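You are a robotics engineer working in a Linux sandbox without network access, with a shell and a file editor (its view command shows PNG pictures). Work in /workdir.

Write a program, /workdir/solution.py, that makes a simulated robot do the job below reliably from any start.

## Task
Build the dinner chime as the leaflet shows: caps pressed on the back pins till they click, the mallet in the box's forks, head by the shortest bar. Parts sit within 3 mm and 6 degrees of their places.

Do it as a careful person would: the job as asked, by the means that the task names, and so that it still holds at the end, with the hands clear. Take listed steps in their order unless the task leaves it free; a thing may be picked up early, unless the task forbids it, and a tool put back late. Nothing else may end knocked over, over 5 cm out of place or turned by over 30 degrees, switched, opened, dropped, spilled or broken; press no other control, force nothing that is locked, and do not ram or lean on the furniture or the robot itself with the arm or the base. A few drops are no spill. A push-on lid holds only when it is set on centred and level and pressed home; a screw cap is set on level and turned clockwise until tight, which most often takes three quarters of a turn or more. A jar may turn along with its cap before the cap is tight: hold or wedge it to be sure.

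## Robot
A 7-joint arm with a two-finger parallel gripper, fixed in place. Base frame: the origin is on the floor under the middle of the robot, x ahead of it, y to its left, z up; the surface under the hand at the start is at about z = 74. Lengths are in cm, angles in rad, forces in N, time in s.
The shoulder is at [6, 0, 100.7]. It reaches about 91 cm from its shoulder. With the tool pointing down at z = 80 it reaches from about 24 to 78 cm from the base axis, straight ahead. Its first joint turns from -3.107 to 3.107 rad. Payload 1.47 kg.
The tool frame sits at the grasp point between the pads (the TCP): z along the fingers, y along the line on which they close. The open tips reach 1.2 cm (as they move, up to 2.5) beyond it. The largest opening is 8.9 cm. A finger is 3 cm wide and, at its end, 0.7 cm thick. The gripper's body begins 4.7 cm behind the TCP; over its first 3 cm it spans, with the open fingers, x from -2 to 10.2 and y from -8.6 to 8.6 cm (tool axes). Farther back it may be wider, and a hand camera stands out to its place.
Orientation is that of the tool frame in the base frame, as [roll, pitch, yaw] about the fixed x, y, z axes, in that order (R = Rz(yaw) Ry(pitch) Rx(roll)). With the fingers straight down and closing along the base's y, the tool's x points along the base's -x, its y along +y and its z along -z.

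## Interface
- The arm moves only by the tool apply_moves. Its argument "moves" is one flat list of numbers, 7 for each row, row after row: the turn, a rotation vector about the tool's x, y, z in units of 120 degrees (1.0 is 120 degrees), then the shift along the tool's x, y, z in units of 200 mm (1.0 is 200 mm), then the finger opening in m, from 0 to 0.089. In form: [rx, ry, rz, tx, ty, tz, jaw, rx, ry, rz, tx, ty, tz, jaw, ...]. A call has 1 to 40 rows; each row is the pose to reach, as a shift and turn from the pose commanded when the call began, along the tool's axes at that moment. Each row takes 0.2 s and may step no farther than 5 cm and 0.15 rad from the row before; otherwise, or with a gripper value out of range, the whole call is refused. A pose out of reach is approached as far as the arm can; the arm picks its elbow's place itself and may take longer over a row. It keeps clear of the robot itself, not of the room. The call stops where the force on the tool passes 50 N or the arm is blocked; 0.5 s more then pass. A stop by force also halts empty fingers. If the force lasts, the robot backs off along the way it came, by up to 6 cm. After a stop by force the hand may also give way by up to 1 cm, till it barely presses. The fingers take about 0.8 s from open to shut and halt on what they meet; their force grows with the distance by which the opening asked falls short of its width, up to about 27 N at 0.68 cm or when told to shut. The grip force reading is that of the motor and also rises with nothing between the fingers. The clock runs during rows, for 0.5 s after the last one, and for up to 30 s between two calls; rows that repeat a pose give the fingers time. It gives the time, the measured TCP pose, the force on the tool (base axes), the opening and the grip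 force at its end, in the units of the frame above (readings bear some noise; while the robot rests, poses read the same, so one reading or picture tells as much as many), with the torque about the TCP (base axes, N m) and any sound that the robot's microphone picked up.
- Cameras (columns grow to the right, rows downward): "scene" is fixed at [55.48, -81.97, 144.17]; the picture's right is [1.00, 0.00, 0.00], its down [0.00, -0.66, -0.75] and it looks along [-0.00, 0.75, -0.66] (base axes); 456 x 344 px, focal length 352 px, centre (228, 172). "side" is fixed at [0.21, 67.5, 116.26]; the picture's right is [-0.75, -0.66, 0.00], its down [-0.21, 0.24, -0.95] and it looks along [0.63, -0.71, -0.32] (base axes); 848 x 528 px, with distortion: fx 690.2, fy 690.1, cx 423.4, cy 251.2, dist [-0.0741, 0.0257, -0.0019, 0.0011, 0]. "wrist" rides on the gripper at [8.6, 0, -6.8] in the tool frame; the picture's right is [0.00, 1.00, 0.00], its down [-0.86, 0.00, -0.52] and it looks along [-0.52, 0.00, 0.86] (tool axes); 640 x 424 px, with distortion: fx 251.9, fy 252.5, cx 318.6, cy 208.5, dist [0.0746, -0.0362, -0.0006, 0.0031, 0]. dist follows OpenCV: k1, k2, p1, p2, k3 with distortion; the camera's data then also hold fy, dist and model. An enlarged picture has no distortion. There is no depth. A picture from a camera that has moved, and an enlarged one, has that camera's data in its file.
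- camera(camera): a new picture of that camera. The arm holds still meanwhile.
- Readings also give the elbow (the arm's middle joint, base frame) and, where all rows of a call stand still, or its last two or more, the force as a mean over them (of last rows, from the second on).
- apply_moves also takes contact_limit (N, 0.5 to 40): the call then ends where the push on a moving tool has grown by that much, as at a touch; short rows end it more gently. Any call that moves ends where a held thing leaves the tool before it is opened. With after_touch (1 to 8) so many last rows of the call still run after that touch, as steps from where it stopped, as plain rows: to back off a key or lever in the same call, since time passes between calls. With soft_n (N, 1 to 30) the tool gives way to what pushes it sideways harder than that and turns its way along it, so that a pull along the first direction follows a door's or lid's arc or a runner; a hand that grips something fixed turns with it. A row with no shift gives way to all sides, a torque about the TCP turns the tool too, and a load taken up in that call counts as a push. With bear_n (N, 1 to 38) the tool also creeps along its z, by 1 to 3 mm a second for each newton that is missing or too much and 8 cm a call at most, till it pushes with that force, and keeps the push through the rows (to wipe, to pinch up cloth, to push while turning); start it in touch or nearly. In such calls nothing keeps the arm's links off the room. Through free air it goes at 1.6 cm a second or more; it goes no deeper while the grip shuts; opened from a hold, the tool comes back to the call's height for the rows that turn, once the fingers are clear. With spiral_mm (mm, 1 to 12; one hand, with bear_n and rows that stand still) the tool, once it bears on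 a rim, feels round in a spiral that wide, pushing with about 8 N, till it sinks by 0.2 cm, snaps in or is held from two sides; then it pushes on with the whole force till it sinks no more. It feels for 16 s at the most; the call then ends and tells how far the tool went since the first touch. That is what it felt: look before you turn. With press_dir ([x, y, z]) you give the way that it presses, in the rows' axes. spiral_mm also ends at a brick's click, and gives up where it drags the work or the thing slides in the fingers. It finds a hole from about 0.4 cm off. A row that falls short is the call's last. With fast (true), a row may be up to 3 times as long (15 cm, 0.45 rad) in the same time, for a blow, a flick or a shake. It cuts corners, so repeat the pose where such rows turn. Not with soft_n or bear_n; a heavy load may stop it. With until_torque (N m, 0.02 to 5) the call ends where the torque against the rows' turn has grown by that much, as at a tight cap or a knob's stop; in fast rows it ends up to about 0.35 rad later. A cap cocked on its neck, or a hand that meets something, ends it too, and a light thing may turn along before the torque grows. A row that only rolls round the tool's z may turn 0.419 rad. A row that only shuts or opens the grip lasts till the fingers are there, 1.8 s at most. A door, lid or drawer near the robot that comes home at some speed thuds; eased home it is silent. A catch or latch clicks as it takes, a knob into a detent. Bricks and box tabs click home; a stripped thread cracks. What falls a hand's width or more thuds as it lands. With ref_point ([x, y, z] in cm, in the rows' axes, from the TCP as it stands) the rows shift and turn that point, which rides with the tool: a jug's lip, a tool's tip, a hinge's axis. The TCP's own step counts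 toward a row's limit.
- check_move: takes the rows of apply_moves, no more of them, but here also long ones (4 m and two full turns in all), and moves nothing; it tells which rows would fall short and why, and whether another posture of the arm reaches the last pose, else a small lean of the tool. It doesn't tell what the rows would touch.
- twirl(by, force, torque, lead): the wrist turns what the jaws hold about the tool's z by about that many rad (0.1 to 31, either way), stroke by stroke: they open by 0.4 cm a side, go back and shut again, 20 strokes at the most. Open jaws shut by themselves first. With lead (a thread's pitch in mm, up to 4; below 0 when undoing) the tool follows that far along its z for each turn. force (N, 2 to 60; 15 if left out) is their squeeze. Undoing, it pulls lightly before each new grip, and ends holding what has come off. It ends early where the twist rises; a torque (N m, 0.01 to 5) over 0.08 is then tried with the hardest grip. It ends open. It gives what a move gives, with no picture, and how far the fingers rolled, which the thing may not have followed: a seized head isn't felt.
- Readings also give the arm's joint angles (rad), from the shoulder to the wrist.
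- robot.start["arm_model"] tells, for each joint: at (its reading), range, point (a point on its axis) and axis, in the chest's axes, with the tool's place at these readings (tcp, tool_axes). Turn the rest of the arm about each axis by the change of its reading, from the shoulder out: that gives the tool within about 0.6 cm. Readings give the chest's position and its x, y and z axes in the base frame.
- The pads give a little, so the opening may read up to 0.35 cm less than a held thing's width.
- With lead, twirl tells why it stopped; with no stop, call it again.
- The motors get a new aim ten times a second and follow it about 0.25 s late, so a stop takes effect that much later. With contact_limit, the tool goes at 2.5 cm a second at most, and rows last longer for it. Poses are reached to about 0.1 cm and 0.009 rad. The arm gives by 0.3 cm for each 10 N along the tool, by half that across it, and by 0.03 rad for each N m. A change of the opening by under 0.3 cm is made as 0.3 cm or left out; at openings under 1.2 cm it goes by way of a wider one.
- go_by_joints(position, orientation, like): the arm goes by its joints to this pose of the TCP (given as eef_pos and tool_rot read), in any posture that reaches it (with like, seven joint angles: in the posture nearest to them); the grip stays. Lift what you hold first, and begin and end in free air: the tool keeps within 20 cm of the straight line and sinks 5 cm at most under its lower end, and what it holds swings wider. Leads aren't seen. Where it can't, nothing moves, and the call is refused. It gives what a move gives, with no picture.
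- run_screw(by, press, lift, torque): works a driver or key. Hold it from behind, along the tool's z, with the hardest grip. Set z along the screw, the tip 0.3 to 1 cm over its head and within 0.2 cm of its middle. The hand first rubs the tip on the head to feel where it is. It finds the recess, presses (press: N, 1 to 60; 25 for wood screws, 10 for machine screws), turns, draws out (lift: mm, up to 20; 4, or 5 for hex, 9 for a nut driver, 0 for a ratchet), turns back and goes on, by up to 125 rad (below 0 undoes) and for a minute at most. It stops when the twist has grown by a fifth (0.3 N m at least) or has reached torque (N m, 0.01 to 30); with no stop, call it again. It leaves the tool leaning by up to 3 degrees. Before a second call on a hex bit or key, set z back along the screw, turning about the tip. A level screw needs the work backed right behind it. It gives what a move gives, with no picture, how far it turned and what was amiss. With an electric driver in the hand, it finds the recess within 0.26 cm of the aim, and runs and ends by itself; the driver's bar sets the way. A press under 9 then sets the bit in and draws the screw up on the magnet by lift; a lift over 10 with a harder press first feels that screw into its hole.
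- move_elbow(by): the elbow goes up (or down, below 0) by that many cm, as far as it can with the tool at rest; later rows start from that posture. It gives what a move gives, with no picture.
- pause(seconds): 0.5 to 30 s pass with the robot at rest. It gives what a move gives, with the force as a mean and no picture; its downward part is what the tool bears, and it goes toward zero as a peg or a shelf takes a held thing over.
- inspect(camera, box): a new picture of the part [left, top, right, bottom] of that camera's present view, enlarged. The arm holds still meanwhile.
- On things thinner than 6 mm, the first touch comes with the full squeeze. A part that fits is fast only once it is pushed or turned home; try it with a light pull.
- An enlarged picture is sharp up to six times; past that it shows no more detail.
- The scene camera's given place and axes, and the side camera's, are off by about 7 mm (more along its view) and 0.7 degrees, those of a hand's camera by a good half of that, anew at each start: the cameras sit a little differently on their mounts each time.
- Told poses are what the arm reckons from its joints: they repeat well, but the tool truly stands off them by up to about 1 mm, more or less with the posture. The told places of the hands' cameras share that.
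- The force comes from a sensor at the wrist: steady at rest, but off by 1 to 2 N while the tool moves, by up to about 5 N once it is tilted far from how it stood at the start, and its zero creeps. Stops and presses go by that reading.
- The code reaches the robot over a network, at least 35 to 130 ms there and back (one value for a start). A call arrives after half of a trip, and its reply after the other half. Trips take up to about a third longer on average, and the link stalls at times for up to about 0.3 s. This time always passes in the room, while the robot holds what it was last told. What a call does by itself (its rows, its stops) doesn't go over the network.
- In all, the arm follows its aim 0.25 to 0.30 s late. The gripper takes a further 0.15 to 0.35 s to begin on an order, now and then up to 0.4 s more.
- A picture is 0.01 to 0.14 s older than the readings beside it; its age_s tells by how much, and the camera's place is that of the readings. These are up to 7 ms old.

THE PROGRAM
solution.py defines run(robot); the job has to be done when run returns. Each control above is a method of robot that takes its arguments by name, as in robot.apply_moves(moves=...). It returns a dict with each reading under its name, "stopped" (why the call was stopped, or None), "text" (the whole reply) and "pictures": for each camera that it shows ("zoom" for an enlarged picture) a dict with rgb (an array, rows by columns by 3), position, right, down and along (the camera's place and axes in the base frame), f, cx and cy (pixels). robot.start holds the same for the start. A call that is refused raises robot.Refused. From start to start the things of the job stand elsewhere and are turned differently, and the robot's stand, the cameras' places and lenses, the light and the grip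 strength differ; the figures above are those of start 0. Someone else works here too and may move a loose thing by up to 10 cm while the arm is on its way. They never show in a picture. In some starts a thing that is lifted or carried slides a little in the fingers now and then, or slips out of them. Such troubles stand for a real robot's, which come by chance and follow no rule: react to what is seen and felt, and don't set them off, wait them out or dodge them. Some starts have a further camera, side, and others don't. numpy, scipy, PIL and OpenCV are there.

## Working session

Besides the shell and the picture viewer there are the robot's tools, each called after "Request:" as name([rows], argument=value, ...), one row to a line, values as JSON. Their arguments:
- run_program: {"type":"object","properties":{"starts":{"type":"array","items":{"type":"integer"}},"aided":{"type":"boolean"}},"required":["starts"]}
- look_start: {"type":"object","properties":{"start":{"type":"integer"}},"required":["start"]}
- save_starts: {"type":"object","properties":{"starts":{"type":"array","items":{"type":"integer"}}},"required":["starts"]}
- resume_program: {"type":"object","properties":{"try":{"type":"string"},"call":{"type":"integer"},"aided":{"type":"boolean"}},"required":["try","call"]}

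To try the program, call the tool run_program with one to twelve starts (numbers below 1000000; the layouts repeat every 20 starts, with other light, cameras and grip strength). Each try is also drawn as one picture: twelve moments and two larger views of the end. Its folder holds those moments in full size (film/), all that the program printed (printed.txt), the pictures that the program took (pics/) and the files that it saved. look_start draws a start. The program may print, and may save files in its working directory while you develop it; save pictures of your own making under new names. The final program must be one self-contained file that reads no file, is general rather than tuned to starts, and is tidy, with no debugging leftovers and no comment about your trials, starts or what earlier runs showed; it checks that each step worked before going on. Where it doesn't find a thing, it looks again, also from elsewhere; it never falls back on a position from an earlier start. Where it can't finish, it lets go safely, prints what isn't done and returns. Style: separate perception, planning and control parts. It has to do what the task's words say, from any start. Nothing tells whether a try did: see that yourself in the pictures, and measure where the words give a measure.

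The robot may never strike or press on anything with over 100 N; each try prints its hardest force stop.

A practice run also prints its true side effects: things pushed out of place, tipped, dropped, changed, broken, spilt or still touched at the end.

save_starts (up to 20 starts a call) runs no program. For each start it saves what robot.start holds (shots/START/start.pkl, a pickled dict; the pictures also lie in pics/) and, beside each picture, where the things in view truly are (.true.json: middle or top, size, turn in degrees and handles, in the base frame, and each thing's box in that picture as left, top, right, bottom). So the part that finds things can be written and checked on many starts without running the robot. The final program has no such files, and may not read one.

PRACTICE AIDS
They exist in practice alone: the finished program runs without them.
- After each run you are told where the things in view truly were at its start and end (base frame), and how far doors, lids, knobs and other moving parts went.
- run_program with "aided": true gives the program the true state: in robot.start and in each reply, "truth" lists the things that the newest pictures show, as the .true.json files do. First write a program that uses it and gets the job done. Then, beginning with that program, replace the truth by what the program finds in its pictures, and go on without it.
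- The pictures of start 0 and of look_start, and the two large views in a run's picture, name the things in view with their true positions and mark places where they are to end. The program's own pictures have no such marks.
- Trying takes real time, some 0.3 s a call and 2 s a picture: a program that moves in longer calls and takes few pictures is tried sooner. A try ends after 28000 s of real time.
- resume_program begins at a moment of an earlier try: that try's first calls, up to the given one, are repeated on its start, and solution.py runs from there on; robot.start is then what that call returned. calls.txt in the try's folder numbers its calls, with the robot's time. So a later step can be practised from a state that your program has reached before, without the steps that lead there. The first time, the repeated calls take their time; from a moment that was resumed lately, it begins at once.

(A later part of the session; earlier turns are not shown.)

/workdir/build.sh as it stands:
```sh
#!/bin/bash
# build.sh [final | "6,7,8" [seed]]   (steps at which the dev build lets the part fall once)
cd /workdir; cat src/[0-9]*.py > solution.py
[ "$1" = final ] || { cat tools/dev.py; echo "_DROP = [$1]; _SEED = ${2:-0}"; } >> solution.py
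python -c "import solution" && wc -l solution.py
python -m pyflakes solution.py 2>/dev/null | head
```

```bash
cd /workdir && cat src/20_view.py src/25_detect.py
```

```text
# ---------------------------------------------------------------------------------------------------------------------
# Perception: pictures
# ---------------------------------------------------------------------------------------------------------------------

def ramp(value, low, high):
    return np.clip((value - low) / (high - low), 0.0, 1.0)


def hull_seen_from(eye, points):
    """The corners of a convex body's outline as seen from a point, in clockwise order on the picture."""
    rays = points - eye
    rays /= np.linalg.norm(rays, axis=1, keepdims=True)
    along = rays.mean(axis=0)
    along /= np.linalg.norm(along)
    right = np.cross(along, np.eye(3)[np.argmin(np.abs(along))])
    right /= np.linalg.norm(right)
    flat = np.column_stack([rays @ right, rays @ np.cross(along, right)]) / np.maximum(rays @ along, 0.02)[:, None]
    return cv2.convexHull((flat * 1000).astype(np.float32), clockwise=False, returnPoints=False)[:, 0]


def behind_hull(eye, hull, points):
    """Which of the points lie within the outline of a convex body, as seen from the eye."""
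    corners = hull[hull_seen_from(eye, hull)] - eye
    normals = np.cross(corners, np.roll(corners, -1, axis=0))
    return np.all((points - eye) @ normals.T > 0, axis=1)


def told_pose(picture):
    axes = np.column_stack([picture["right"], picture["down"], picture["along"]])
    return pose_of(Rotation.from_matrix(axes).as_matrix(), picture["position"])


class Mount:
    """How the hand camera truly sits, as a correction to its told pose."""

    def __init__(self):
        self.error = np.eye(4)


class View:
    """One picture of the hand camera, with its geometry and its colours relative to the table's."""

    def __init__(self, picture, tool, opening, mount, table_colour=None):
        self.rgb = np.asarray(picture["rgb"], np.float32)
        self.told = told_pose(picture)
        self.tool, self.mount = tool, mount
        self.focal = picture["f"]
        self.matrix = np.array([[picture["f"], 0, picture["cx"] - 0.5],
                                [0, picture.get("fy", picture["f"]), picture["cy"] - 0.5], [0, 0, 1]])
        self.dist = np.array(picture.get("dist", np.zeros(5)), float)
        self.screens = [apply(tool, hull) for hull in finger_hulls(opening)]
        self.smooth = cv2.GaussianBlur(np.sqrt(self.rgb + 8), (0, 0), 0.7)
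        self._shades = {}
        self._measure_colours(table_colour)

    def _measure_colours(self, table_colour):
        image = cv2.GaussianBlur(self.rgb, (0, 0), 0.8) + 6
        redness, yellowness = np.log(image[..., 0] / image[..., 1]), np.log(image[..., 1] / image[..., 2])
        light = image.mean(axis=2)
        if table_colour is None:
            creamy = (np.abs(redness - 0.06) < 0.16) & (np.abs(yellowness - 0.19) < 0.17) & (light > 90)
            table = creamy & (image.max(axis=2) < 257)
            table_colour = (0.06, 0.19, 220.0)
            if table.sum() > 3000:
                table_colour = (np.median(redness[table]), np.median(yellowness[table]), np.median(light[creamy]))
        self.table_colour = table_colour
        self.redness, self.yellowness, self.light = redness - table_colour[0], yellowness - table_colour[1], light / table_colour[2]

    def shade(self, name):
        """How much each pixel looks like the named material, from 0 to 1."""
        if name not in self._shades:
            r, y, light = self.redness, self.yellowness, self.light
            lit = ramp(light, 0.08, 0.16)
            rules = {
                "green": lambda: ramp(-r, 0.2, 0.45) * ramp(y, -0.1, 0.05),
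                "red": lambda: ramp(r - np.maximum(y, 0), 0.35, 0.65) * ramp(r, 0.45, 0.65) * lit,
                "gold": lambda: ramp(y - np.maximum(r, 0), 0.25, 0.45) * ramp(r, -0.2, -0.05) * lit,
                "brass": lambda: np.maximum(self.shade("gold"), ramp(self.rgb[..., :2].min(axis=2), 225, 250) * ramp(light, 1.0, 1.1)),
                "wood": lambda: ramp(r, 0.1, 0.24) * ramp(-r, -0.75, -0.6) * ramp(-y, -0.6, -0.45) * ramp(-light, -0.8, -0.6) * lit,
                "tan": lambda: ramp(r, 0.05, 0.15) * ramp(y, 0.08, 0.2) * ramp(-y, -0.7, -0.55) * ramp(light, 0.3, 0.45) * ramp(r - y, 0.2, 0.05),
                "dark": lambda: ramp(-light, -0.5, -0.35) * ramp(-np.abs(r), -0.25, -0.12) * ramp(-y, -0.2, -0.05),
                "hole": lambda: ramp(-light, -0.28, -0.16),
                "table": lambda: ramp(-np.abs(r), -0.2, -0.12) * ramp(-np.abs(y), -0.3, -0.2) * ramp(light, 0.35, 0.5),
            }
            self._shades[name] = rules[name]().astype(np.float32)
        return self._shades[name]

    @property
    def pose(self):
        return self.told @ self.mount.error

    @property
    def eye(self):
        return self.pose[:3, 3]

    def project(self, points, pose=None):
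        """Pixels and depths of base-frame points."""
        local = apply(inverse(self.pose if pose is None else pose), points)
        depth = local[:, 2]
        x, y = np.clip(local[:, :2] / np.maximum(depth, 1e-3)[:, None], -1.5, 1.5).T
        k1, k2, p1, p2, k3 = self.dist[:5]
        r2 = x * x + y * y
        gain = 1 + r2 * (k1 + r2 * (k2 + r2 * k3))
        bent = np.column_stack([x * gain + 2 * p1 * x * y + p2 * (r2 + 2 * x * x),
                                y * gain + p1 * (r2 + 2 * y * y) + 2 * p2 * x * y])
        bent[r2 > 2.3] = 9.0
        return bent * np.diag(self.matrix)[:2] + self.matrix[:2, 2], depth

    def on_plane(self, pixels, z):
        """Where the rays through these pixels meet a level plane."""
        flat = cv2.undistortPoints(np.asarray(pixels, np.float64).reshape(-1, 1, 2), self.matrix, self.dist)[:, 0]
        rays = np.column_stack([flat, np.ones(len(flat))]) @ self.pose[:3, :3].T
        return self.eye + rays * ((z - self.eye[2]) / np.minimum(rays[:, 2], -0.05))[:, None]

    def sees(self, points, screens=(), border=4, past_fingers=False):
        """Which base-frame points are in the picture and hidden neither by the fingers nor by the given bodies."""
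        pixels, depth = self.project(points)
        height, width = self.rgb.shape[:2]
        seen = (depth > 2) & np.all((pixels >= border) & (pixels <= [width - 1 - border, height - 1 - border]), axis=1)
        for hull in list(screens) + ([] if past_fingers else self.screens):
            seen &= ~behind_hull(self.eye, hull, points)
        return seen

    def sample(self, image, pixels):
        pixels = np.asarray(pixels, np.float32)
        grid = pixels if pixels.ndim == 3 else pixels[None]
        values = cv2.remap(image, grid[..., 0], grid[..., 1], cv2.INTER_LINEAR, borderMode=cv2.BORDER_REPLICATE)
        return values if pixels.ndim == 3 else values[0]

    def share(self, name, points, screens=()):
        """The mean likeness to a material at those of the points that can be seen, or None if too few can."""
        seen = self.sees(points, screens)
        if seen.sum() < 0.3 * len(points):
            return None
        return float(self.sample(self.shade(name), self.project(points[seen])[0]).mean())

    def plan_map(self, image, z, origin, cell, count):
        """The image laid out on a level plane (rows along y, columns along x), and where it is known."""
        ys, xs = np.mgrid[0:count, 0:count] * cell
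        points = np.column_stack([xs.ravel() + origin[0], ys.ravel() + origin[1], np.full(xs.size, z)])
        known = self.sees(points).reshape(count, count)
        return self.sample(image, self.project(points)[0].reshape(count, count, 2)) * known, known


# ---------------------------------------------------------------------------------------------------------------------
# Perception: fitting shapes to their outlines
# ---------------------------------------------------------------------------------------------------------------------

ON_TABLE = (2.0, 2.0, 0.02, 0.002, 0.002, 0.3)
MOUNT_SPREAD = np.array([0.3, 0.3, 0.6, 0.008, 0.008, 0.008])


@dataclass
class Fit:
    """A pose, with how well the pictures bear it out."""
    pose: np.ndarray
    support: float          # share of the visible outline that was found where the pose puts it
    seen: float             # share of the outline that was visible
    spread: np.ndarray      # how uncertain the pose's six numbers remain
    error: float = 0.0      # of the outline, in pixels


def outline_points(piece, eye):
    """Points along a piece's outline as seen from the eye, and the outline's direction there (both in its own frame)."""
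    corners = piece.points[hull_seen_from(eye, piece.points)]
    steps = np.roll(corners, -1, axis=0) - corners
    lengths = np.linalg.norm(steps, axis=1)
    ends = np.cumsum(lengths)
    marks = np.arange(piece.spacing / 2, ends[-1], piece.spacing)
    edge = np.searchsorted(ends, marks)
    points = corners[edge] + steps[edge] * (1 - (ends[edge] - marks) / lengths[edge])[:, None]
    keep = points[:, 2] > piece.points[:, 2].max() - 1e-6 if piece.top_only else np.ones(len(points), bool)
    return points[keep], (steps[edge] / lengths[edge, None])[keep]


def find_edges(view, shade, pixels, normals, reach):
    """Along each normal, the offset in pixels of the best step from the shade to anything else, and its strength."""
    half = math.ceil(reach.max()) + 4
    offsets = np.arange(-2 * half, 2 * half + 1) / 2
    grid = pixels[:, None] + normals[:, None] * offsets[None, :, None]
    colour, likeness = view.sample(view.smooth, grid), view.sample(view.shade(shade), grid)
    step = np.linalg.norm(colour[:, 6:-2] - colour[:, 2:-6], axis=2)
    inside, outside, offsets = likeness[:, :-8], likeness[:, 8:], offsets[4:-4]
    peak = np.zeros(step.shape, bool)
    peak[:, 1:-1] = (step[:, 1:-1] >= step[:, :-2]) & (step[:, 1:-1] > step[:, 2:])
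    strength = np.minimum(step, 3.0) / 3.0 * (0.2 + 0.8 * inside) * (1 - 0.8 * outside) * peak
    strength *= np.abs(offsets) <= reach[:, None]
    best = np.clip(np.argmax(strength * np.exp(-0.5 * (offsets / reach[:, None]) ** 2), axis=1), 1, len(offsets) - 2)
    rows = np.arange(len(best))
    before, at, after = step[rows, best - 1], step[rows, best], step[rows, best + 1]
    shift = np.clip(0.5 * (before - after) / np.minimum(before - 2 * at + after, -1e-6), -0.5, 0.5)
    return offsets[best] + shift / 2, strength[rows, best]


def match_outline(shape, pose, view, reach_cm, screens, past_fingers):
    """Outline points of the shape that the view shows, each with the edge found near it."""
    eye = apply(inverse(pose), view.eye)
    found, total = [], 0
    for piece in shape.pieces:
        points, tangents = outline_points(piece, eye)
        total += len(points)
        others = [apply(pose, other.points) for other in shape.pieces
                  if other is not piece and other.shade != "hole" and other.layer >= piece.layer]
        seen = view.sees(apply(pose, points), list(screens) + others, 4, past_fingers) if len(points) else np.zeros(0, bool)
        if not seen.any():
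            continue
        points, tangents = points[seen], tangents[seen]
        pixels, depth = view.project(apply(pose, points))
        along = view.project(apply(pose, points + 0.05 * tangents))[0] - pixels
        scale = np.linalg.norm(along, axis=1) + 1e-9
        normals = np.column_stack([along[:, 1], -along[:, 0]]) / scale[:, None]
        offset, strength = find_edges(view, piece.shade, pixels, normals, np.clip(reach_cm * view.focal / depth, 2.0, 40.0))
        worth = np.minimum(scale / 0.05 * piece.spacing / 3.0, 1.0)
        found.append((points, pixels + normals * offset[:, None], normals, strength, worth))
    return ([np.concatenate(column) for column in zip(*found)] if found else None), total


def fit_shape(shape, guess, views, freedom=ON_TABLE, reaches=(0.8, 0.4, 0.2, 0.1), screens=(), mount=None,
              past_fingers=False):
    """Move the shape till its outline meets the edges in the views.

    `freedom` is how far it may plausibly be from the guess, in its own frame. With `mount`, the way in which the
    camera sits on the hand is fitted too. `past_fingers` is for a thing between the pads, which they cannot hide.
    """
    spread = np.array(freedom, float)
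    params = np.zeros(6)
    if mount is not None:
        spread = np.concatenate([spread, MOUNT_SPREAD])
        params = np.concatenate([params, mount.error[:3, 3], turn_between(np.eye(4), mount.error)])
    for reach in reaches:
        matches = [(view,) + match_outline(shape, guess @ twist(params[:6]), view, reach, screens, past_fingers) for view in views]
        total = sum(match[2] for match in matches)
        matches = [(view, found) for view, found, _ in matches if found is not None]
        if not matches:
            return Fit(guess, 0.0, 0.0, spread[:6])

        def misses(values):
            pose = guess @ twist(values[:6])
            error = None if mount is None else twist(values[6:])
            return np.concatenate([
                ((view.project(apply(pose, found[0]), None if error is None else view.told @ error)[0] - found[1]) * found[2]).sum(axis=1)
                for view, found in matches])

        strength, worth = (np.concatenate([found[k] for _, found in matches]) for k in (3, 4))
        pixels_per_cm = np.concatenate([view.focal / view.project(apply(guess, found[0]))[1] for view, found in matches])
        for narrowing in (1.0, 0.5, 0.3, 0.2):
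            miss = misses(params)
            slopes = np.column_stack([(misses(params + 1e-4 * axis) - miss) / 1e-4 for axis in np.eye(len(params))])
            tolerance = np.maximum(reach * np.abs(pixels_per_cm) * narrowing, 0.7)
            weight = ramp(strength, 0.03, 0.3) * worth / (1 + (miss / tolerance) ** 2) ** 2
            normal = slopes.T @ (slopes * weight[:, None]) + np.diag(spread ** -2)
            params = params - np.linalg.solve(normal, slopes.T @ (weight * miss) + params / spread ** 2)
        if mount is not None:
            mount.error = twist(params[6:])
    miss = misses(params)
    agrees = (np.abs(miss) < np.maximum(1.3, shape.play * pixels_per_cm)) & (strength > 0.06)
    return Fit(guess @ twist(params[:6]), float(worth[agrees].sum() / worth.sum()), len(miss) / max(total, 1),
               np.sqrt(np.diag(np.linalg.inv(normal)))[:6], float(np.sqrt(np.mean(miss[agrees] ** 2))) if agrees.any() else 9.0)


# ---------------------------------------------------------------------------------------------------------------------
# Perception: finding things
# ---------------------------------------------------------------------------------------------------------------------

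SHOULDER = np.array([6.0, 0.0, 100.7])
FARTHEST = 93.0
SHADE_OF = {"strip": "green", "bar": "gold", "cap": "red", "mallet": "tan"}
LAID_OUT_AT = {"strip": 0.5, "bar": RACK_HEIGHT + 0.3, "cap": 0.8, "mallet": 2.55}
IN_HAND = {"strip": (1.5, 0.2, 0.3, 0.01, 0.15, 0.03), "bar": (1.5, 0.2, 0.3, 0.01, 0.15, 0.03),
           "cap": (0.4, 0.2, 0.2, 0.005, 0.005, 0.001), "mallet": (1.5, 0.2, 0.3, 0.001, 0.15, 0.03)}


@dataclass
class Blob:
    """A patch of one shade, laid out on a level plane."""
    centre: np.ndarray
    yaw: float
    length: float
    width: float
    area: float
    whole: bool


def radius_of(point):
    return math.hypot(point[0] - SHOULDER[0], point[1] - SHOULDER[1])


def azimuth_of(point):
    return math.atan2(point[1] - SHOULDER[1], point[0] - SHOULDER[0])


def find_blobs(view, shade, z, least_pixels=12):
    _, labels, stats, _ = cv2.connectedComponentsWithStats((view.shade(shade) > 0.5).astype(np.uint8), connectivity=4)
    blobs = []
    for label in np.flatnonzero(stats[:, cv2.CC_STAT_AREA] >= least_pixels):
        if label == 0:
            continue
        contours, _ = cv2.findContours((labels == label).astype(np.uint8), cv2.RETR_EXTERNAL, cv2.CHAIN_APPROX_NONE)
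        points = view.on_plane(max(contours, key=len)[:, 0], z)
        flat = points[:, :2].astype(np.float32)
        (x, y), (a, b), degrees = cv2.minAreaRect(flat)
        if radius_of((x, y)) > FARTHEST:
            continue
        pixel = np.linalg.norm(np.array([x, y, z]) - view.eye) / view.focal
        blobs.append(Blob(np.array([x, y, z]), rad(degrees) + (0 if a >= b else math.pi / 2), max(a, b) + pixel,
                          min(a, b) + pixel, cv2.contourArea(flat), bool(view.sees(points, border=1).all())))
    return blobs


def slide_along(view, blob, shapes):
    """Which of the long, holed shapes the blob is a part of, and where along its axis that shape lies.

    The holes decide, since glare, a finger or the picture's border may cut the blob short.
    """
    axis = flat_pose(*(blob.centre + UP * shapes[0].size[2] / 2), blob.yaw)
    step, width = 0.1, shapes[0].size[1]
    xs = np.arange(-240, 241) * step

    def profile(image, y):
        return view.sample(image, view.project(apply(axis, np.column_stack([xs, np.full(len(xs), y), 0 * xs])))[0])

    seen = view.sees(apply(axis, np.column_stack([xs, 0 * xs, 0 * xs])), border=2)
    darkest = np.min([profile(view.light, y) for y in np.linspace(-0.15, 0.15, 5) * width], axis=0)
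    dots = np.clip(1 - darkest / np.maximum(np.minimum(np.roll(darkest, 8), np.roll(darkest, -8)), 0.02), 0, 0.5) * 2
    likeness = np.max([profile(view.shade(shapes[0].pieces[0].shade), y * width) for y in (-0.27, 0.27)], axis=0)
    best = (0.0, None)
    for shape in shapes:
        length = shape.size[0]
        play = (length - blob.length) / 2 + 1.0
        for centre in np.arange(-play, play, step):
            holes = np.round((centre + np.array(shape.holes)) / step).astype(int) + len(xs) // 2
            holes = holes[seen[holes]]
            out = np.abs(xs - centre) - length / 2
            inside, beyond = seen & (out < -0.3), seen & (out > 0.6) & (out < 1.6)
            if len(holes) < 2 or np.sort(dots[holes])[-2] < 0.25:
                continue
            score = dots[holes].mean() + likeness[inside].mean() - (0.5 * likeness[beyond].mean() if beyond.any() else 0.2)
            if score > best[0]:
                best = (score, (shape, flat_pose(*blob.centre, blob.yaw) @ flat_pose(centre, 0, 0)))
    return best[1]


def guess_parts(view, kind, z):
    """The shapes and rough poses of the parts of this kind in the view, were their middles at this height."""
    guesses = []
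    for blob in find_blobs(view, SHADE_OF[kind], z):
        slant = np.linalg.norm(blob.centre[:2] - view.eye[:2]) / (view.eye[2] - z)
        pose = flat_pose(*blob.centre, blob.yaw)
        if kind == "cap":
            if 0.9 < blob.width < 2.6 and blob.length < 2.6 + 2.5 * slant:
                guesses.append((CAP, pose))
        elif kind == "mallet":
            if 9.0 < blob.length < 19.5 and blob.width < 2.2 + slant:
                for flip in (0.0, math.pi):
                    turned = pose @ flat_pose(0, 0, 0, flip) @ flat_pose(blob.length / 2 - SHAFT_END, 0, 0)
                    if (view.share("dark", apply(turned, ring(0.8, (HEAD_X, 0, 0), 12))) or 0) > 0.5:
                        guesses.append((MALLET, turned))
        else:
            shapes = BARS if kind == "bar" else [STRIP]
            length, width, height = shapes[0].size
            if 5.0 < blob.length < length + 2.0 and 0.6 * width < blob.width < width + 0.8 + 1.3 * height * slant:
                guesses += filter(None, [slide_along(view, blob, shapes)])
    return guesses


def fit_resting(shape, guess, view, reaches=(0.8, 0.4, 0.2, 0.1), screens=()):
    """The pose of a part that rests at the guess's height and tilt."""
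    attitude = pose_of(guess[:3, :3], 0.0)
    tilted = replace(shape, pieces=[replace(piece, points=apply(attitude, piece.points)) for piece in shape.pieces])
    spins = shape is CAP and abs(guess[2, 2]) > 0.9
    fit = fit_shape(tilted, flat_pose(*guess[:3, 3]), [view], ON_TABLE[:5] + (0.002,) if spins else ON_TABLE, reaches, screens)
    return replace(fit, pose=fit.pose @ attitude)


def find_parts(view, kind, z):
    fits = [(shape, fit_resting(shape, guess, view)) for shape, guess in guess_parts(view, kind, z)]
    return [(shape, fit) for shape, fit in fits if fit.support > 0.65 and fit.seen > 0.5]


def bore_agreement(view, pose):
    """1 if the cap's end that faces the camera looks as the pose says (only its foot has a bore), -1 if not, else 0."""
    facing = pose[:3, 2] @ unit(view.eye - pose[:3, 3])
    middle, rim = (apply(pose, ring(radius, (0, 0, math.copysign(0.8, facing)), 12)) for radius in (0.12, 0.48))
    if abs(facing) < 0.3 or not view.sees(middle).all():
        return 0
    light = [np.median(view.sample(view.light, view.project(points)[0])) for points in (middle, rim)]
    return 1 if (light[0] < 0.6 * light[1]) == (facing < 0) else -1


def fit_in_hand(shape, grip, view):
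    """The pose of the held part. It is taken to be as high and as level as before unless the view says otherwise."""
    guess, between = view.tool @ grip, shape is CAP
    fine = (0.5, 0.3, 0.15, 0.08, 0.04)
    kept = fit_shape(shape, guess, [view], np.multiply(IN_HAND[shape.kind], (1, 1, 0.02, 0.2, 0.01, 1)), fine, past_fingers=between)
    free = fit_shape(shape, kept.pose, [view], IN_HAND[shape.kind], fine, past_fingers=between)

    def merit(fit):
        return fit.support * min(fit.seen / 0.5, 1.0) - 0.3 * fit.error - min(fit.spread[0], 0.2)

    if merit(free) < (0.5 if between else 0.75):
        if between:
            starts = [guess @ flat_pose(0, 0, -slide) for slide in (0.3, 0.6)]
        else:
            pad = apply(inverse(grip), UP * 1.5)
            starts = [guess @ twist([*pad, 0, tip, 0]) @ twist([slide - pad[0], -pad[1], -pad[2], 0, 0, 0])
                      for slide in (-2.0, -1.0, 0.0, 1.0, 2.0) for tip in (-0.3, -0.15, 0.0, 0.15, 0.3)]
        fits = [fit_shape(shape, start, [view], IN_HAND[shape.kind], (0.7, 0.3, 0.1, 0.04), past_fingers=between) for start in starts]
        free = max([free] + fits, key=merit)
    return free if merit(free) > merit(kept) + (0.15 if between else 0.06) else kept


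def frame_template(yaw, cell):
    """Positive just inside the box's outline and negative just outside of it."""
    half = math.ceil(21.5 / cell)
    ys, xs = np.mgrid[-half:half + 1, -half:half + 1] * cell
    u, v = xs * math.cos(yaw) + ys * math.sin(yaw), ys * math.cos(yaw) - xs * math.sin(yaw)
    out = np.maximum(np.abs(u) - BOX_SIZE[0] / 2, np.abs(v) - BOX_SIZE[1] / 2)
    inner, outer = (out < 0) & (out > -2.0), (out > 0) & (out < 2.0)
    return (inner / inner.sum() - outer / outer.sum()).astype(np.float32)


def find_box(view, top_z, yaw_hint=None):
    """The box's pose from one view. The sound holes tell its front from its back unless a rough turn is known."""
    cell, count = 0.5, 220
    origin = view.eye[:2] - cell * count / 2
    wood, known = view.plan_map(view.shade("wood") - 0.5, top_z, origin, cell, count)
    best = (0.0, None)
    for yaw in np.radians(np.arange(0, 180, 4)):
        template = frame_template(yaw, cell)
        _, score, _, (column, row) = cv2.minMaxLoc(cv2.matchTemplate(wood, template, cv2.TM_CCORR))
        if score > best[0]:
            x, y = origin + (np.array([column, row]) + len(template) // 2) * cell
            best = (score, flat_pose(x, y, top_z, yaw))
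    if best[0] < 0.45:
        return None
    guesses = [best[1] @ flat_pose(0, 0, 0, k * math.pi / 2) for k in range(4)]
    if yaw_hint is not None:
        guesses = [min(guesses, key=lambda guess: abs(wrap(yaw_of(guess) - yaw_hint)))]
    fits = [fit_shape(BOX, guess, [view], (2.0, 2.0, 0.5, 0.01, 0.01, 0.1), (1.8, 1.0, 0.6, 0.3)) for guess in guesses]
    if yaw_hint is None:
        holes = np.vstack([ring(0.5, (x, BAR_ROW_Y, 0), 6) for x in BAR_XS])
        fits = [fit for fit in fits if (view.share("hole", apply(fit.pose, holes)) or 0) > 0.7]
    if not fits:
        return None
    fit = max(fits, key=lambda fit: fit.support)
    fit.pose = flat_pose(*fit.pose[:2, 3], top_z, yaw_of(fit.pose))
    return fit
```

```bash
cd /workdir && cat src/27_stray.py src/30_scene.py tools/dev.py; ls runs | tail -20
```

```text
# ---------------------------------------------------------------------------------------------------------------------
# Perception: parts that have strayed and may lie anyhow
# ---------------------------------------------------------------------------------------------------------------------

def carve_lumps(views, shape, centre, radius, table_z, screens):
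    """Clouds of points round a centre that have the part's shade from all sides, the likeliest first."""
    cell = 0.35
    across = np.arange(-radius, radius, cell)
    grid = np.stack(np.meshgrid(centre[0] + across, centre[1] + across, table_z + np.arange(0.2, 9.0, cell), indexing="ij"), axis=-1)
    points = grid.reshape(-1, 3)
    alike = np.array([view.sample(view.shade(SHADE_OF[shape.kind]), view.project(points)[0].reshape(len(across), -1, 2)).ravel() > 0.5
                      for view in views])
    some = np.flatnonzero(alike.sum(axis=0) >= 2)
    seen = np.array([view.sees(points[some], screens, border=0) for view in views])
    votes, against = (seen & alike[:, some]).sum(axis=0), (seen & ~alike[:, some]).sum(axis=0)
    score = np.zeros(len(points))
    score[some] = np.where(votes >= 2, votes - 0.5 * against, 0.0)
    labels, count = ndimage.label(score.reshape(grid.shape[:3]) > 0, np.ones((3, 3, 3)))
    lumps = []
    for label in range(1, count + 1):
        members = np.flatnonzero(labels.ravel() == label)
        levels = [level for level in (3.0, 2.0, 1.5) if (score[members] >= level).sum() * cell ** 3 > 0.12 * np.prod(shape.size)]
        if levels:
            cloud = points[members[score[members] >= levels[0]]]
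            lumps.append((np.linalg.norm(cloud.mean(axis=0)[:2] - centre[:2]) - 20.0 * levels[0], cloud))
    return [cloud for _, cloud in sorted(lumps, key=lambda lump: lump[0])]


def attitudes_for(shape, cloud):
    """The ways in which a part might fill a cloud of points."""
    centre = cloud.mean(axis=0)
    if shape is CAP:
        lying = [flat_pose(*centre, rad(yaw)) @ twist([0, 0, 0, 0, math.pi / 2, 0]) for yaw in range(0, 360, 30)]
        return [flat_pose(*centre), flat_pose(*centre) @ twist([0, 0, 0, math.pi, 0, 0])] + lying
    axis = np.linalg.svd(cloud - centre, full_matrices=False)[2][0]
    along = (cloud - centre) @ axis
    centre = centre + axis * (along.min() + along.max()) / 2
    poses = []
    for x in (axis, -axis) if shape is MALLET else (axis,):
        y = unit(np.cross(UP, x))
        level = pose_of(np.column_stack([x, y, np.cross(x, y)]), centre)
        rolls = {"strip": (0, 45, 90, 135), "bar": (0, 30, 90, -30), "mallet": (0,)}[shape.kind]
        poses += [level @ twist([slide, 0, 0, rad(roll), 0, 0]) for roll in rolls for slide in (-1.5, 0.0, 1.5)]
    return poses


def settled(shape, pose, table_z):
    """The fitted pose, right side up as far as the part's symmetry goes, and level if it is nearly so."""
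    if shape is MALLET:
        y = unit(np.cross(UP, pose[:3, 0]))
        return pose_of(np.column_stack([pose[:3, 0], y, np.cross(pose[:3, 0], y)]), pose[:3, 3])
    if shape is CAP:
        tilt = min((0.0, math.pi / 2, math.pi), key=lambda rest: abs(tilt_of(pose) - rest))
        if abs(tilt_of(pose) - tilt) > rad(12):
            return pose
        pose = flat_pose(*pose[:3, 3], math.atan2(pose[1, 2], pose[0, 2])) @ twist([0, 0, 0, 0, tilt, 0])
    else:
        pose = pose if pose[2, 2] >= 0 else pose @ twist([0, 0, 0, math.pi, 0, 0])
        if abs(pose[2, 0]) > rad(1.5) or abs(pose[2, 1]) > rad(8):
            return pose
        pose = flat_pose(*pose[:3, 3], yaw_of(pose))
    over_table = pose[2, 3] - table_z - shape.size[2] / 2
    return shifted(pose, -UP * over_table) if over_table < 0.3 else pose


def aligned(view, shape, pose):
    """A twin of the view with its camera shifted till the part appears at the pose, for the arm's reckoning is not that fine."""
    fit = fit_shape(shape, pose, [view], (0.15, 0.15, 0.15, 0.001, 0.001, 0.001), (0.3, 0.12))
    shift, sight = pose[:3, 3] - fit.pose[:3, 3], unit(pose[:3, 3] - view.eye)
    twin = copy(view)
    twin.told = shifted(view.told, shift - (shift @ sight) * sight)
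    return twin


def fit_anyhow(shape, cloud, views, screens):
    """The best fit of a part to the place of a cloud of points, in any attitude."""
    def fit_from(guess):
        if shape is not CAP:
            freedom = (2.0, 0.6, 0.6, 0.001 if shape is MALLET else 0.2, 0.05, 0.05)
            return fit_shape(shape, guess, views, freedom, (1.2, 0.6, 0.3, 0.15, 0.1), screens)
        twins, pose = views, guess
        for reaches in ((0.6, 0.3), (0.25, 0.15)):
            pose = fit_shape(CAP, pose, twins, (0.6, 0.6, 0.6, 0.1, 0.1, 0.001), reaches, screens).pose
            twins = [aligned(view, CAP, pose) for view in views]
        return fit_shape(CAP, pose, twins, (0.2, 0.2, 0.2, 0.2, 0.2, 0.001), (0.15, 0.08, 0.04), screens)

    def merit(fit):
        wrong_ends = sum(bore_agreement(view, fit.pose) < 0 for view in views) if shape is CAP else 0
        return fit.support * min(fit.seen / 0.5, 1.0) - 0.05 * fit.error - 0.1 * wrong_ends

    return max(map(fit_from, attitudes_for(shape, cloud)), key=merit)


# ---------------------------------------------------------------------------------------------------------------------
# Perception: what is known of the table
# ---------------------------------------------------------------------------------------------------------------------

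@dataclass(eq=False)
class Part:
    shape: Shape
    pose: np.ndarray
    quality: float = 0.0
    seen_in: View = None
    strayed: bool = False   # it does not lie as the kit is laid out


@dataclass
class Scene:
    """The box, the parts still lying about, the places that others were taken from, and the steps done."""
    wanted: list
    table_z: float = TABLE_Z
    box: np.ndarray = None
    loose: list = field(default_factory=list)
    taken: list = field(default_factory=list)
    done: list = field(default_factory=list)
    stands: dict = field(default_factory=dict)
    shunned: list = field(default_factory=list)     # hand poses that did not work out

    @property
    def top_z(self):
        return self.table_z + BOX_HEIGHT

    def level(self, box):
        return flat_pose(*box[:2, 3], self.top_z, yaw_of(box))

    def lying(self, shape):
        return [part for part in self.loose if part.shape is shape]

    def needed(self, shape):
        return sum(step.shape is shape and step not in self.done for step in self.wanted)

    def placed(self, but=None):
        """The shape and pose of each part whose place is known."""
        return [(step.shape, self.box @ step.seat) for step in self.done if step is not but] \
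            + [(part.shape, part.pose) for part in self.loose if part is not but]

    def screens_of(self, kind):
        return [hull for shape, pose in self.placed() if shape.kind == kind for hull in envelope(shape, pose, 0.15)]

    def take_up(self, part):
        self.loose.remove(part)
        if not part.strayed:
            self.taken.append(part)

    # The box

    def fork_screens(self, box):
        return [apply(box, cuboid((1.3, 2.6, 2.8), (x, MALLET_SEAT[1], 1.4))) for x in FORK_XS]

    def fit_box(self, guess, view, screens, reaches):
        """Its height is left a little free, since the arm's own reckoning varies that much with its posture."""
        fit = fit_shape(assembly(self.done), self.level(guess), [view], (0.5, 0.5, 0.1, 0.001, 0.001, 0.03), reaches,
                        self.fork_screens(guess) + list(screens))
        return fit if fit.support > 0.72 and max(fit.spread[:2]) < 0.1 and abs(fit.pose[2, 3] - self.top_z) < 0.35 else None

    def follow_box(self, view, screens=()):
        """Sharpen the box's pose from a view, or find where it has gone; tells whether the view shows it well."""
        fit = self.fit_box(self.box, view, screens, (0.6, 0.3, 0.15, 0.08))
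        if fit is None:
            found = find_box(view, self.top_z, yaw_of(self.box))
            fit = found and self.fit_box(found.pose, view, screens, (1.0, 0.6, 0.3, 0.15, 0.08))
        if fit is not None:
            self.box = flat_pose(*fit.pose[:3, 3], yaw_of(fit.pose))
        return fit is not None

    def misfit(self, step, pose):
        """How far a part is from its seat, as a shift in the box's frame and an angle."""
        local = inverse(self.box) @ pose
        axis = 2 if step.shape is CAP else 0
        alike = local[:3, axis] @ step.seat[:3, axis]
        if step.shape.holes:
            alike = min(abs(alike), abs(local[2, 2]))
        return local[:3, 3] - step.seat[:3, 3], math.acos(np.clip(alike, -1, 1))

    def sight_seated(self, step, view):
        """The pose in which the view shows a part on its seat, if it does."""
        layers = ("strip", "bar", "cap")
        above = layers[layers.index(step.shape.kind) + 1:] if step.shape.kind in layers else ()
        screens = self.fork_screens(self.box) + [hull for kind in above for hull in self.screens_of(kind)]
        fit = fit_resting(step.shape, self.box @ step.seat, view, (0.5, 0.3, 0.15, 0.1), screens)
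        shift, angle = self.misfit(step, fit.pose)
        near = np.linalg.norm(shift) < (0.9 if step.shape is MALLET else 0.35) and angle < rad(4)
        return fit.pose if near and fit.support > 0.6 and fit.seen > 0.15 else None

    # The loose parts

    def update(self, view):
        """Take over what a view shows of the loose parts: where they lie now, and which are gone."""
        for kind in dict.fromkeys(step.shape.kind for step in self.wanted if step not in self.done):
            for shape, fit in find_parts(view, kind, self.table_z + LAID_OUT_AT[kind]):
                if self.needed(shape) and self._may_lie_at(shape, fit.pose, view):
                    self._note(Part(shape, fit.pose, fit.support * min(fit.seen, 0.8), view))
        box = [apply(self.box, cuboid((28.0, 26.0, 8.0), (0, 0, -0.5)))]
        for part in [part for part in self.loose if part.seen_in is not view]:
            spine = apply(part.pose, np.linspace(-0.4, 0.4, 9)[:, None] * [part.shape.size[0], 0, 0])
            share = view.share(part.shape.pieces[0].shade, spine, box)
            if share is not None and share < 0.15 and np.linalg.norm(part.pose[:3, 3] - view.eye) < 45:
                self.loose.remove(part)
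        self._note_stands()

    def follow(self, part, view):
        """Sharpen a part's pose from a near view; tells whether it is still there and lies as it was thought to."""
        if part.seen_in is not view:
            fit = fit_resting(replace(part.shape, play=0.04), part.pose, view) if part.shape is not CAP \
                else fit_resting(CAP, part.pose, view, (0.8, 0.4, 0.2, 0.1, 0.05))
            if fit.support > (0.6 if part.strayed else 0.75) and fit.seen > 0.3 and max(fit.spread[:2]) < 0.1:
                part.pose, part.seen_in = fit.pose, view
        return part.seen_in is view

    def unexplained(self, view, shape):
        """The places on the table of patches that have this part's shade and belong to no known part."""
        known = self.screens_of(shape.kind)
        area = shape.size[0] * shape.size[1]
        return [blob.centre for blob in find_blobs(view, SHADE_OF[shape.kind], self.table_z + 1.0)
                if 0.3 * area < blob.area < 4.0 * area and view.sees(blob.centre[None], known)[0]]

    def _may_lie_at(self, shape, pose, view):
        """Parts on the box, the strays and the drawings on the leaflet are not parts as they are laid out."""
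        x, y, _ = np.abs(apply(inverse(self.box), pose[:3, 3]))
        hulls = [apply(self.box, cuboid((BOX_SIZE[0] - 3, BOX_SIZE[1] - 3, 3.0), (0, 0, 1.5)))]
        hulls += [hull for part in self.loose if part.strayed and part.shape.kind == shape.kind
                  for hull in envelope(part.shape, part.pose)]
        if x < BOX_SIZE[0] / 2 and y < BOX_SIZE[1] / 2 or any(behind_hull(view.eye, hull, pose[None, :3, 3])[0] for hull in hulls):
            return False
        return shape is not CAP or (view.share("table", apply(pose, ring(2.2))) or 0) > 0.25

    def _note(self, new):
        """A sighting sharpens the known part at that place; one elsewhere has to be clear or wanted to count."""
        known = sorted(self.lying(new.shape), key=lambda part: gap_xy(part.pose, new.pose))
        if known and gap_xy(known[0].pose, new.pose) < 1.5:
            old = known[0]
            if new.quality > min(old.quality - 0.1, 0.7) and not old.strayed:
                turn = wrap(yaw_of(new.pose) - yaw_of(old.pose))
                turn = 0.0 if new.shape is CAP else turn if new.shape is MALLET else wrap(2 * turn) / 2
                old.pose = flat_pose(*new.pose[:3, 3], yaw_of(old.pose) + turn)
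                old.quality, old.seen_in = new.quality, new.seen_in
        elif len(known) < self.needed(new.shape):
            self.loose.append(new)
        elif new.quality > 0.72:
            if known[0].seen_in is not new.seen_in and gap_xy(known[0].pose, new.pose) < 12 and new.shape is not CAP \
                    and (len(known) == 1 or distance_to([(known[0].pose, new.shape.size)], new.pose[None, :3, 3])[0] < 1.0):
                self.loose.remove(known[0])
            self.loose.append(new)

    def _note_stands(self):
        """The rack lies under the bars and the holder under the mallet, as long as those have not been taken."""
        bars = [part.pose for part in self.loose if part.shape.kind == "bar" and not part.strayed]
        if len(bars) == len(BARS):
            centre = np.mean([pose[:2, 3] for pose in bars], axis=0)
            rack = flat_pose(*centre, self.table_z, yaw_of(bars[0]) + math.pi / 2)
            self.stands["rack"] = [(rack @ flat_pose(0, y, RACK_HEIGHT / 2), (23.0, 1.2, RACK_HEIGHT)) for y in (-4.0, 4.0)] \
                + [(rack @ flat_pose(x, 0, 0.3), (1.2, 9.2, 0.6)) for x in (-10.6, 10.6)]
        for mallet in self.lying(MALLET):
            if not mallet.strayed:
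                holder = flat_pose(*mallet.pose[:2, 3], self.table_z, yaw_of(mallet.pose))
                self.stands["holder"] = [(holder @ flat_pose(-0.3, 0, 0.25), (14.5, 3.6, 0.5))] \
                    + [(holder @ flat_pose(x, 0, 1.6), (1.0, 2.3, 3.2)) for x in (-6.52, 5.98)]

    def obstacles(self, but=None):
        """Everything that the hand has to keep off, as (pose, size) of cuboids."""
        things = [(self.box @ flat_pose(0, 0, -BOX_HEIGHT / 2), BOX_SIZE[:2] + (BOX_HEIGHT,))]
        things += [(self.box @ flat_pose(x, MALLET_SEAT[1], 1.35), (1.0, 2.3, 2.7)) for x in FORK_XS]
        things += [(self.box @ flat_pose(*pin_xy(column, back), PIN_HEIGHT / 2), (0.5, 0.5, PIN_HEIGHT))
                   for column in range(4) for back in (False, True)]
        things += [thing for stand in self.stands.values() for thing in stand]
        for shape, pose in self.placed(but):
            things.append((pose, shape.size))
            if shape is MALLET:
                things.append((pose @ flat_pose(HEAD_X, 0, 0), (2 * HEAD_RADIUS,) * 3))
        return things


def distance_to(things, points):
    nearest = np.full(len(points), 99.0)
    for pose, size in things:
        out = np.abs((points - pose[:3, 3]) @ pose[:3, :3]) - np.array(size) / 2
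        nearest = np.minimum(nearest, np.linalg.norm(np.maximum(out, 0), axis=1) + np.minimum(out.max(axis=1), 0))
    return nearest


# ===== development logger (not part of the final file) =====
import pickle as _pickle, traceback as _tb, json as _json
np.set_printoptions(precision=2, suppress=True, linewidth=200)
_LOG = []; _VIEWS = []; _STATE = {'n': 0, 't': 0.0, 'job': None, 'truth': None}
def _log(*a): _LOG.append('[%d %.0fs] ' % (_STATE['n'], _STATE['t']) + ' '.join(str(x) for x in a))
def _p(T): return '(%.2f %.2f %.2f|%.1f %.1f %.1f)' % (*T[:3, 3], *np.degrees(Rotation.from_matrix(T[:3, :3]).as_euler('xyz')))
def _d(a, b):
    t = inverse(a) @ b
    return '<%.2f %.2f %.2f|%.1f %.1f %.1f>' % (*t[:3, 3], *np.degrees(turn_between(np.eye(4), t)))
class _Robot:
    def __init__(s, r): s._r = r; s.start = r.start; s.Refused = r.Refused
    def __getattr__(s, name):
        f = getattr(s._r, name)
        def g(**k):
            r = f(**k); _STATE['n'] += 1; _STATE['t'] = r.get('time_s', _STATE['t']); _STATE['truth'] = r.get('truth') or _STATE['truth']
            if name not in ('camera', 'inspect'):
                extra = [l for l in r['text'].split('\n') if l.split(':')[0] not in ('time_s', 'eef_pos', 'tool_rot', 'wrist_force', 'mean force', 'ft_torque', 'opening', 'grasp_force', 'joint angles', 'elbow', 'chest position', 'chest axes') and not l.startswith('joints allow')]
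                _log('  ', name[:5], len(k.get('moves', [])) // 7, {a: b for a, b in k.items() if a != 'moves'} or '', r.get('eef_pos'), 'F', r.get('wrist_force'), 'o', r.get('opening'), 'g', r.get('grasp_force'), 'J', ' '.join('%.1f' % v for v in r['joint angles'][2:]), 'e%.0f' % r['elbow'][2], ' / '.join(e.replace('the force on the tool changed by as much as was asked', 'TOUCH').split('; the commanded')[0][:150] for e in extra))
            return r
        return g
def _wrap(owner, name, show):
    glob = owner is None
    f = globals()[name] if glob else getattr(owner, name)
    def g(*a, **k):
        r = f(*a, **k); show(r, *a, **k); return r
    if glob: globals()[name] = g
    else: setattr(owner, name, g)
def _pre(owner, name, show):
    f = getattr(owner, name)
    def g(*a, **k):
        show(*a, **k); return f(*a, **k)
    setattr(owner, name, g)
def _view(r, eye, picture, *a):
    j = _STATE['job']; r.n = _STATE['n']; sc = j.scene
    _VIEWS.append(dict({k: v for k, v in picture.items() if k != 'rgb'}, n=r.n, tool=r.tool, opening=eye.arm.opening, mount=eye.mount.error.copy(), box=sc.box, table_z=sc.table_z,
                       grip=j.grip, holding=getattr(eye.arm.holding, 'size', None), done=[sc.wanted.index(s) for s in sc.done], truth=_STATE['truth'],
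                       loose=[(p.shape.size, p.pose) for p in sc.loose]))
_wrap(Eye, '_view', _view)
_fs = fit_shape
def fit_shape(shape, guess, views, *a, **k):
    r = _fs(shape, guess, views, *a, **k)
    import sys
    who = sys._getframe(1).f_code.co_name
    if who == 'fit_resting': who = sys._getframe(2).f_code.co_name
    if who not in ('<listcomp>', '<genexpr>', 'find_box', 'find_parts', 'fit_in_hand', 'fit_anyhow'):
        _log(who, shape.kind, _p(r.pose), _d(guess, r.pose), 'sup %.2f seen %.2f err %.2f' % (r.support, r.seen, r.error), 'sd', (r.spread * [10, 10, 10, 57, 57, 57]))
    return r
_wrap(None, 'fit_in_hand', lambda r, shape, grip, view, *a: _log('in_hand', shape.kind, _p(inverse(view.tool) @ r.pose), _d(view.tool @ grip, r.pose), 'sup %.2f seen %.2f err %.2f' % (r.support, r.seen, r.error), 'sd', (r.spread * [10, 10, 10, 57, 57, 57])))
def _true_in_hand(r, shape, grip, view, *a):
    T = _STATE['truth']
    if T:
        t = min(T, key=lambda t: np.linalg.norm(np.array(t['centre']) - r.pose[:3, 3]))
        _log('   TRUE', t['name'], 'in tool', apply(inverse(view.tool), t['centre']), 'est-true', r.pose[:3, 3] - t['centre'], 'tilt', t['tilt'], 'est %.1f' % np.degrees(tilt_of(r.pose)))
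_wrap(None, 'fit_in_hand', _true_in_hand)
_wrap(Scene, 'update', lambda r, sc, view, *a, **k: _log('update', view.n, ' '.join('%s%.0f(%.1f %.1f q%.2f)' % (p.shape.kind[0], p.shape.size[0], *p.pose[:2, 3], p.quality) for p in sc.loose if p.seen_in is view), 'n', len(sc.loose)))
_wrap(None, 'plan_grasp', lambda r, sc, part, *a, **k: _log('plan', part.shape.kind, _p(part.pose), r and ('c%.1f' % r.cost, np.degrees(hand_angles(r.tool)), 't%.0f s%.1f' % (np.degrees(wrist_turn(r.tool)), stretch(r.tool)), _p(r.grip))))
_pre(Job, 'build', lambda j, step: _log('=====', step.name, 'table_z %.2f' % j.scene.table_z))
for _n in ('seat', 'take', 'put_down', 'rake', 'press_home', 'confirm', 'check', 'true_up_mallet'): _pre(Job, _n, lambda j, *a, _n=_n, **k: _log('--', _n))
_pre(Job, 'examine', lambda j, shape, spot: _log('-- examine', shape.kind, spot))
_wrap(None, 'carve_lumps', lambda r, *a: _log('lumps', [(c.mean(axis=0), len(c)) for c in r[:4]]))
def _any(r, shape, *a):
    _log('anyhow', _p(r.pose), 'tilt %.0f sup %.2f seen %.2f err %.2f' % (np.degrees(tilt_of(r.pose)), r.support, r.seen, r.error))
    T = _STATE['truth']
    if T:
        t = min(T, key=lambda t: np.linalg.norm(np.array(t['centre']) - r.pose[:3, 3])); _log('   TRUE', t['name'], t['centre'], 'tilt', t['tilt'], 'yaw', t['yaw'])
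_wrap(None, 'fit_anyhow', _any)
_travel = Arm.travel; _DROPPED = set()
def _dropping_travel(arm, goal, opening=None):
    import sys
    job = _STATE['job']; key = len(job.scene.done)
    if arm.holding is not None and key in _DROP and key not in _DROPPED and sys._getframe(2).f_code.co_name == 'seat':
        _DROPPED.add(key); rng = np.random.default_rng(int(abs(arm.robot.start['eef_pos'][0]) * 100) + key + _SEED)
        rows = plan_path(arm.pose, arm.turn, goal, 3.0, 0.11); k = int(rng.integers(0, len(rows)))
        if k > 12: arm._send(rows[:k - 6]); rows = rows[k - 6:]; k = 6
        rows = (rows + [goal] * 4)[:k + 4]; moves = []
        for i, pose in enumerate(rows):
            s = inverse(arm.pose) @ pose
            moves += [*turn_between(np.eye(4), s) / rad(120), *s[:3, 3] / 20.0, 0.0 if i < k else (arm.holding.size[1] + 0.6) / 100]
        _log('FORCED DROP', k); arm._note(arm.robot.apply_moves(moves=[float(v) for v in moves])); arm._send([arm.pose] * 6)
    return _travel(arm, goal, opening)
Arm.travel = _dropping_travel
_print = print
def print(*a): _log('PRINT', *a); _print('[%d]' % _STATE['n'], *a)
_init = Job.__init__
def _newinit(self, robot): _init(self, robot); _STATE['job'] = self
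Job.__init__ = _newinit
_run = run
def run(robot):
    try: _run(_Robot(robot))
    except Exception: _log(_tb.format_exc()); _print(_tb.format_exc()[-600:])
    finally:
        open('log.txt', 'w').write('\n'.join(_LOG) + '\n'); _pickle.dump(_VIEWS, open('views.pkl', 'wb'))
        _print('t %.0f calls %d done %d' % (_STATE['t'], _STATE['n'], len(_STATE['job'].scene.done)))
009_start49
009_start50
009_start51
009_start52
009_start53
009_start54
009_start55
010_start49
011_start49
012_start2
013_start46
013_start62
014_start46
015_start62
016_start41
016_start44
016_start45
016_start46
016_start47
016_start49
```

```bash
cd /workdir && ./build.sh "6,7,8,9" 1
```

```text
1929 solution.py
```

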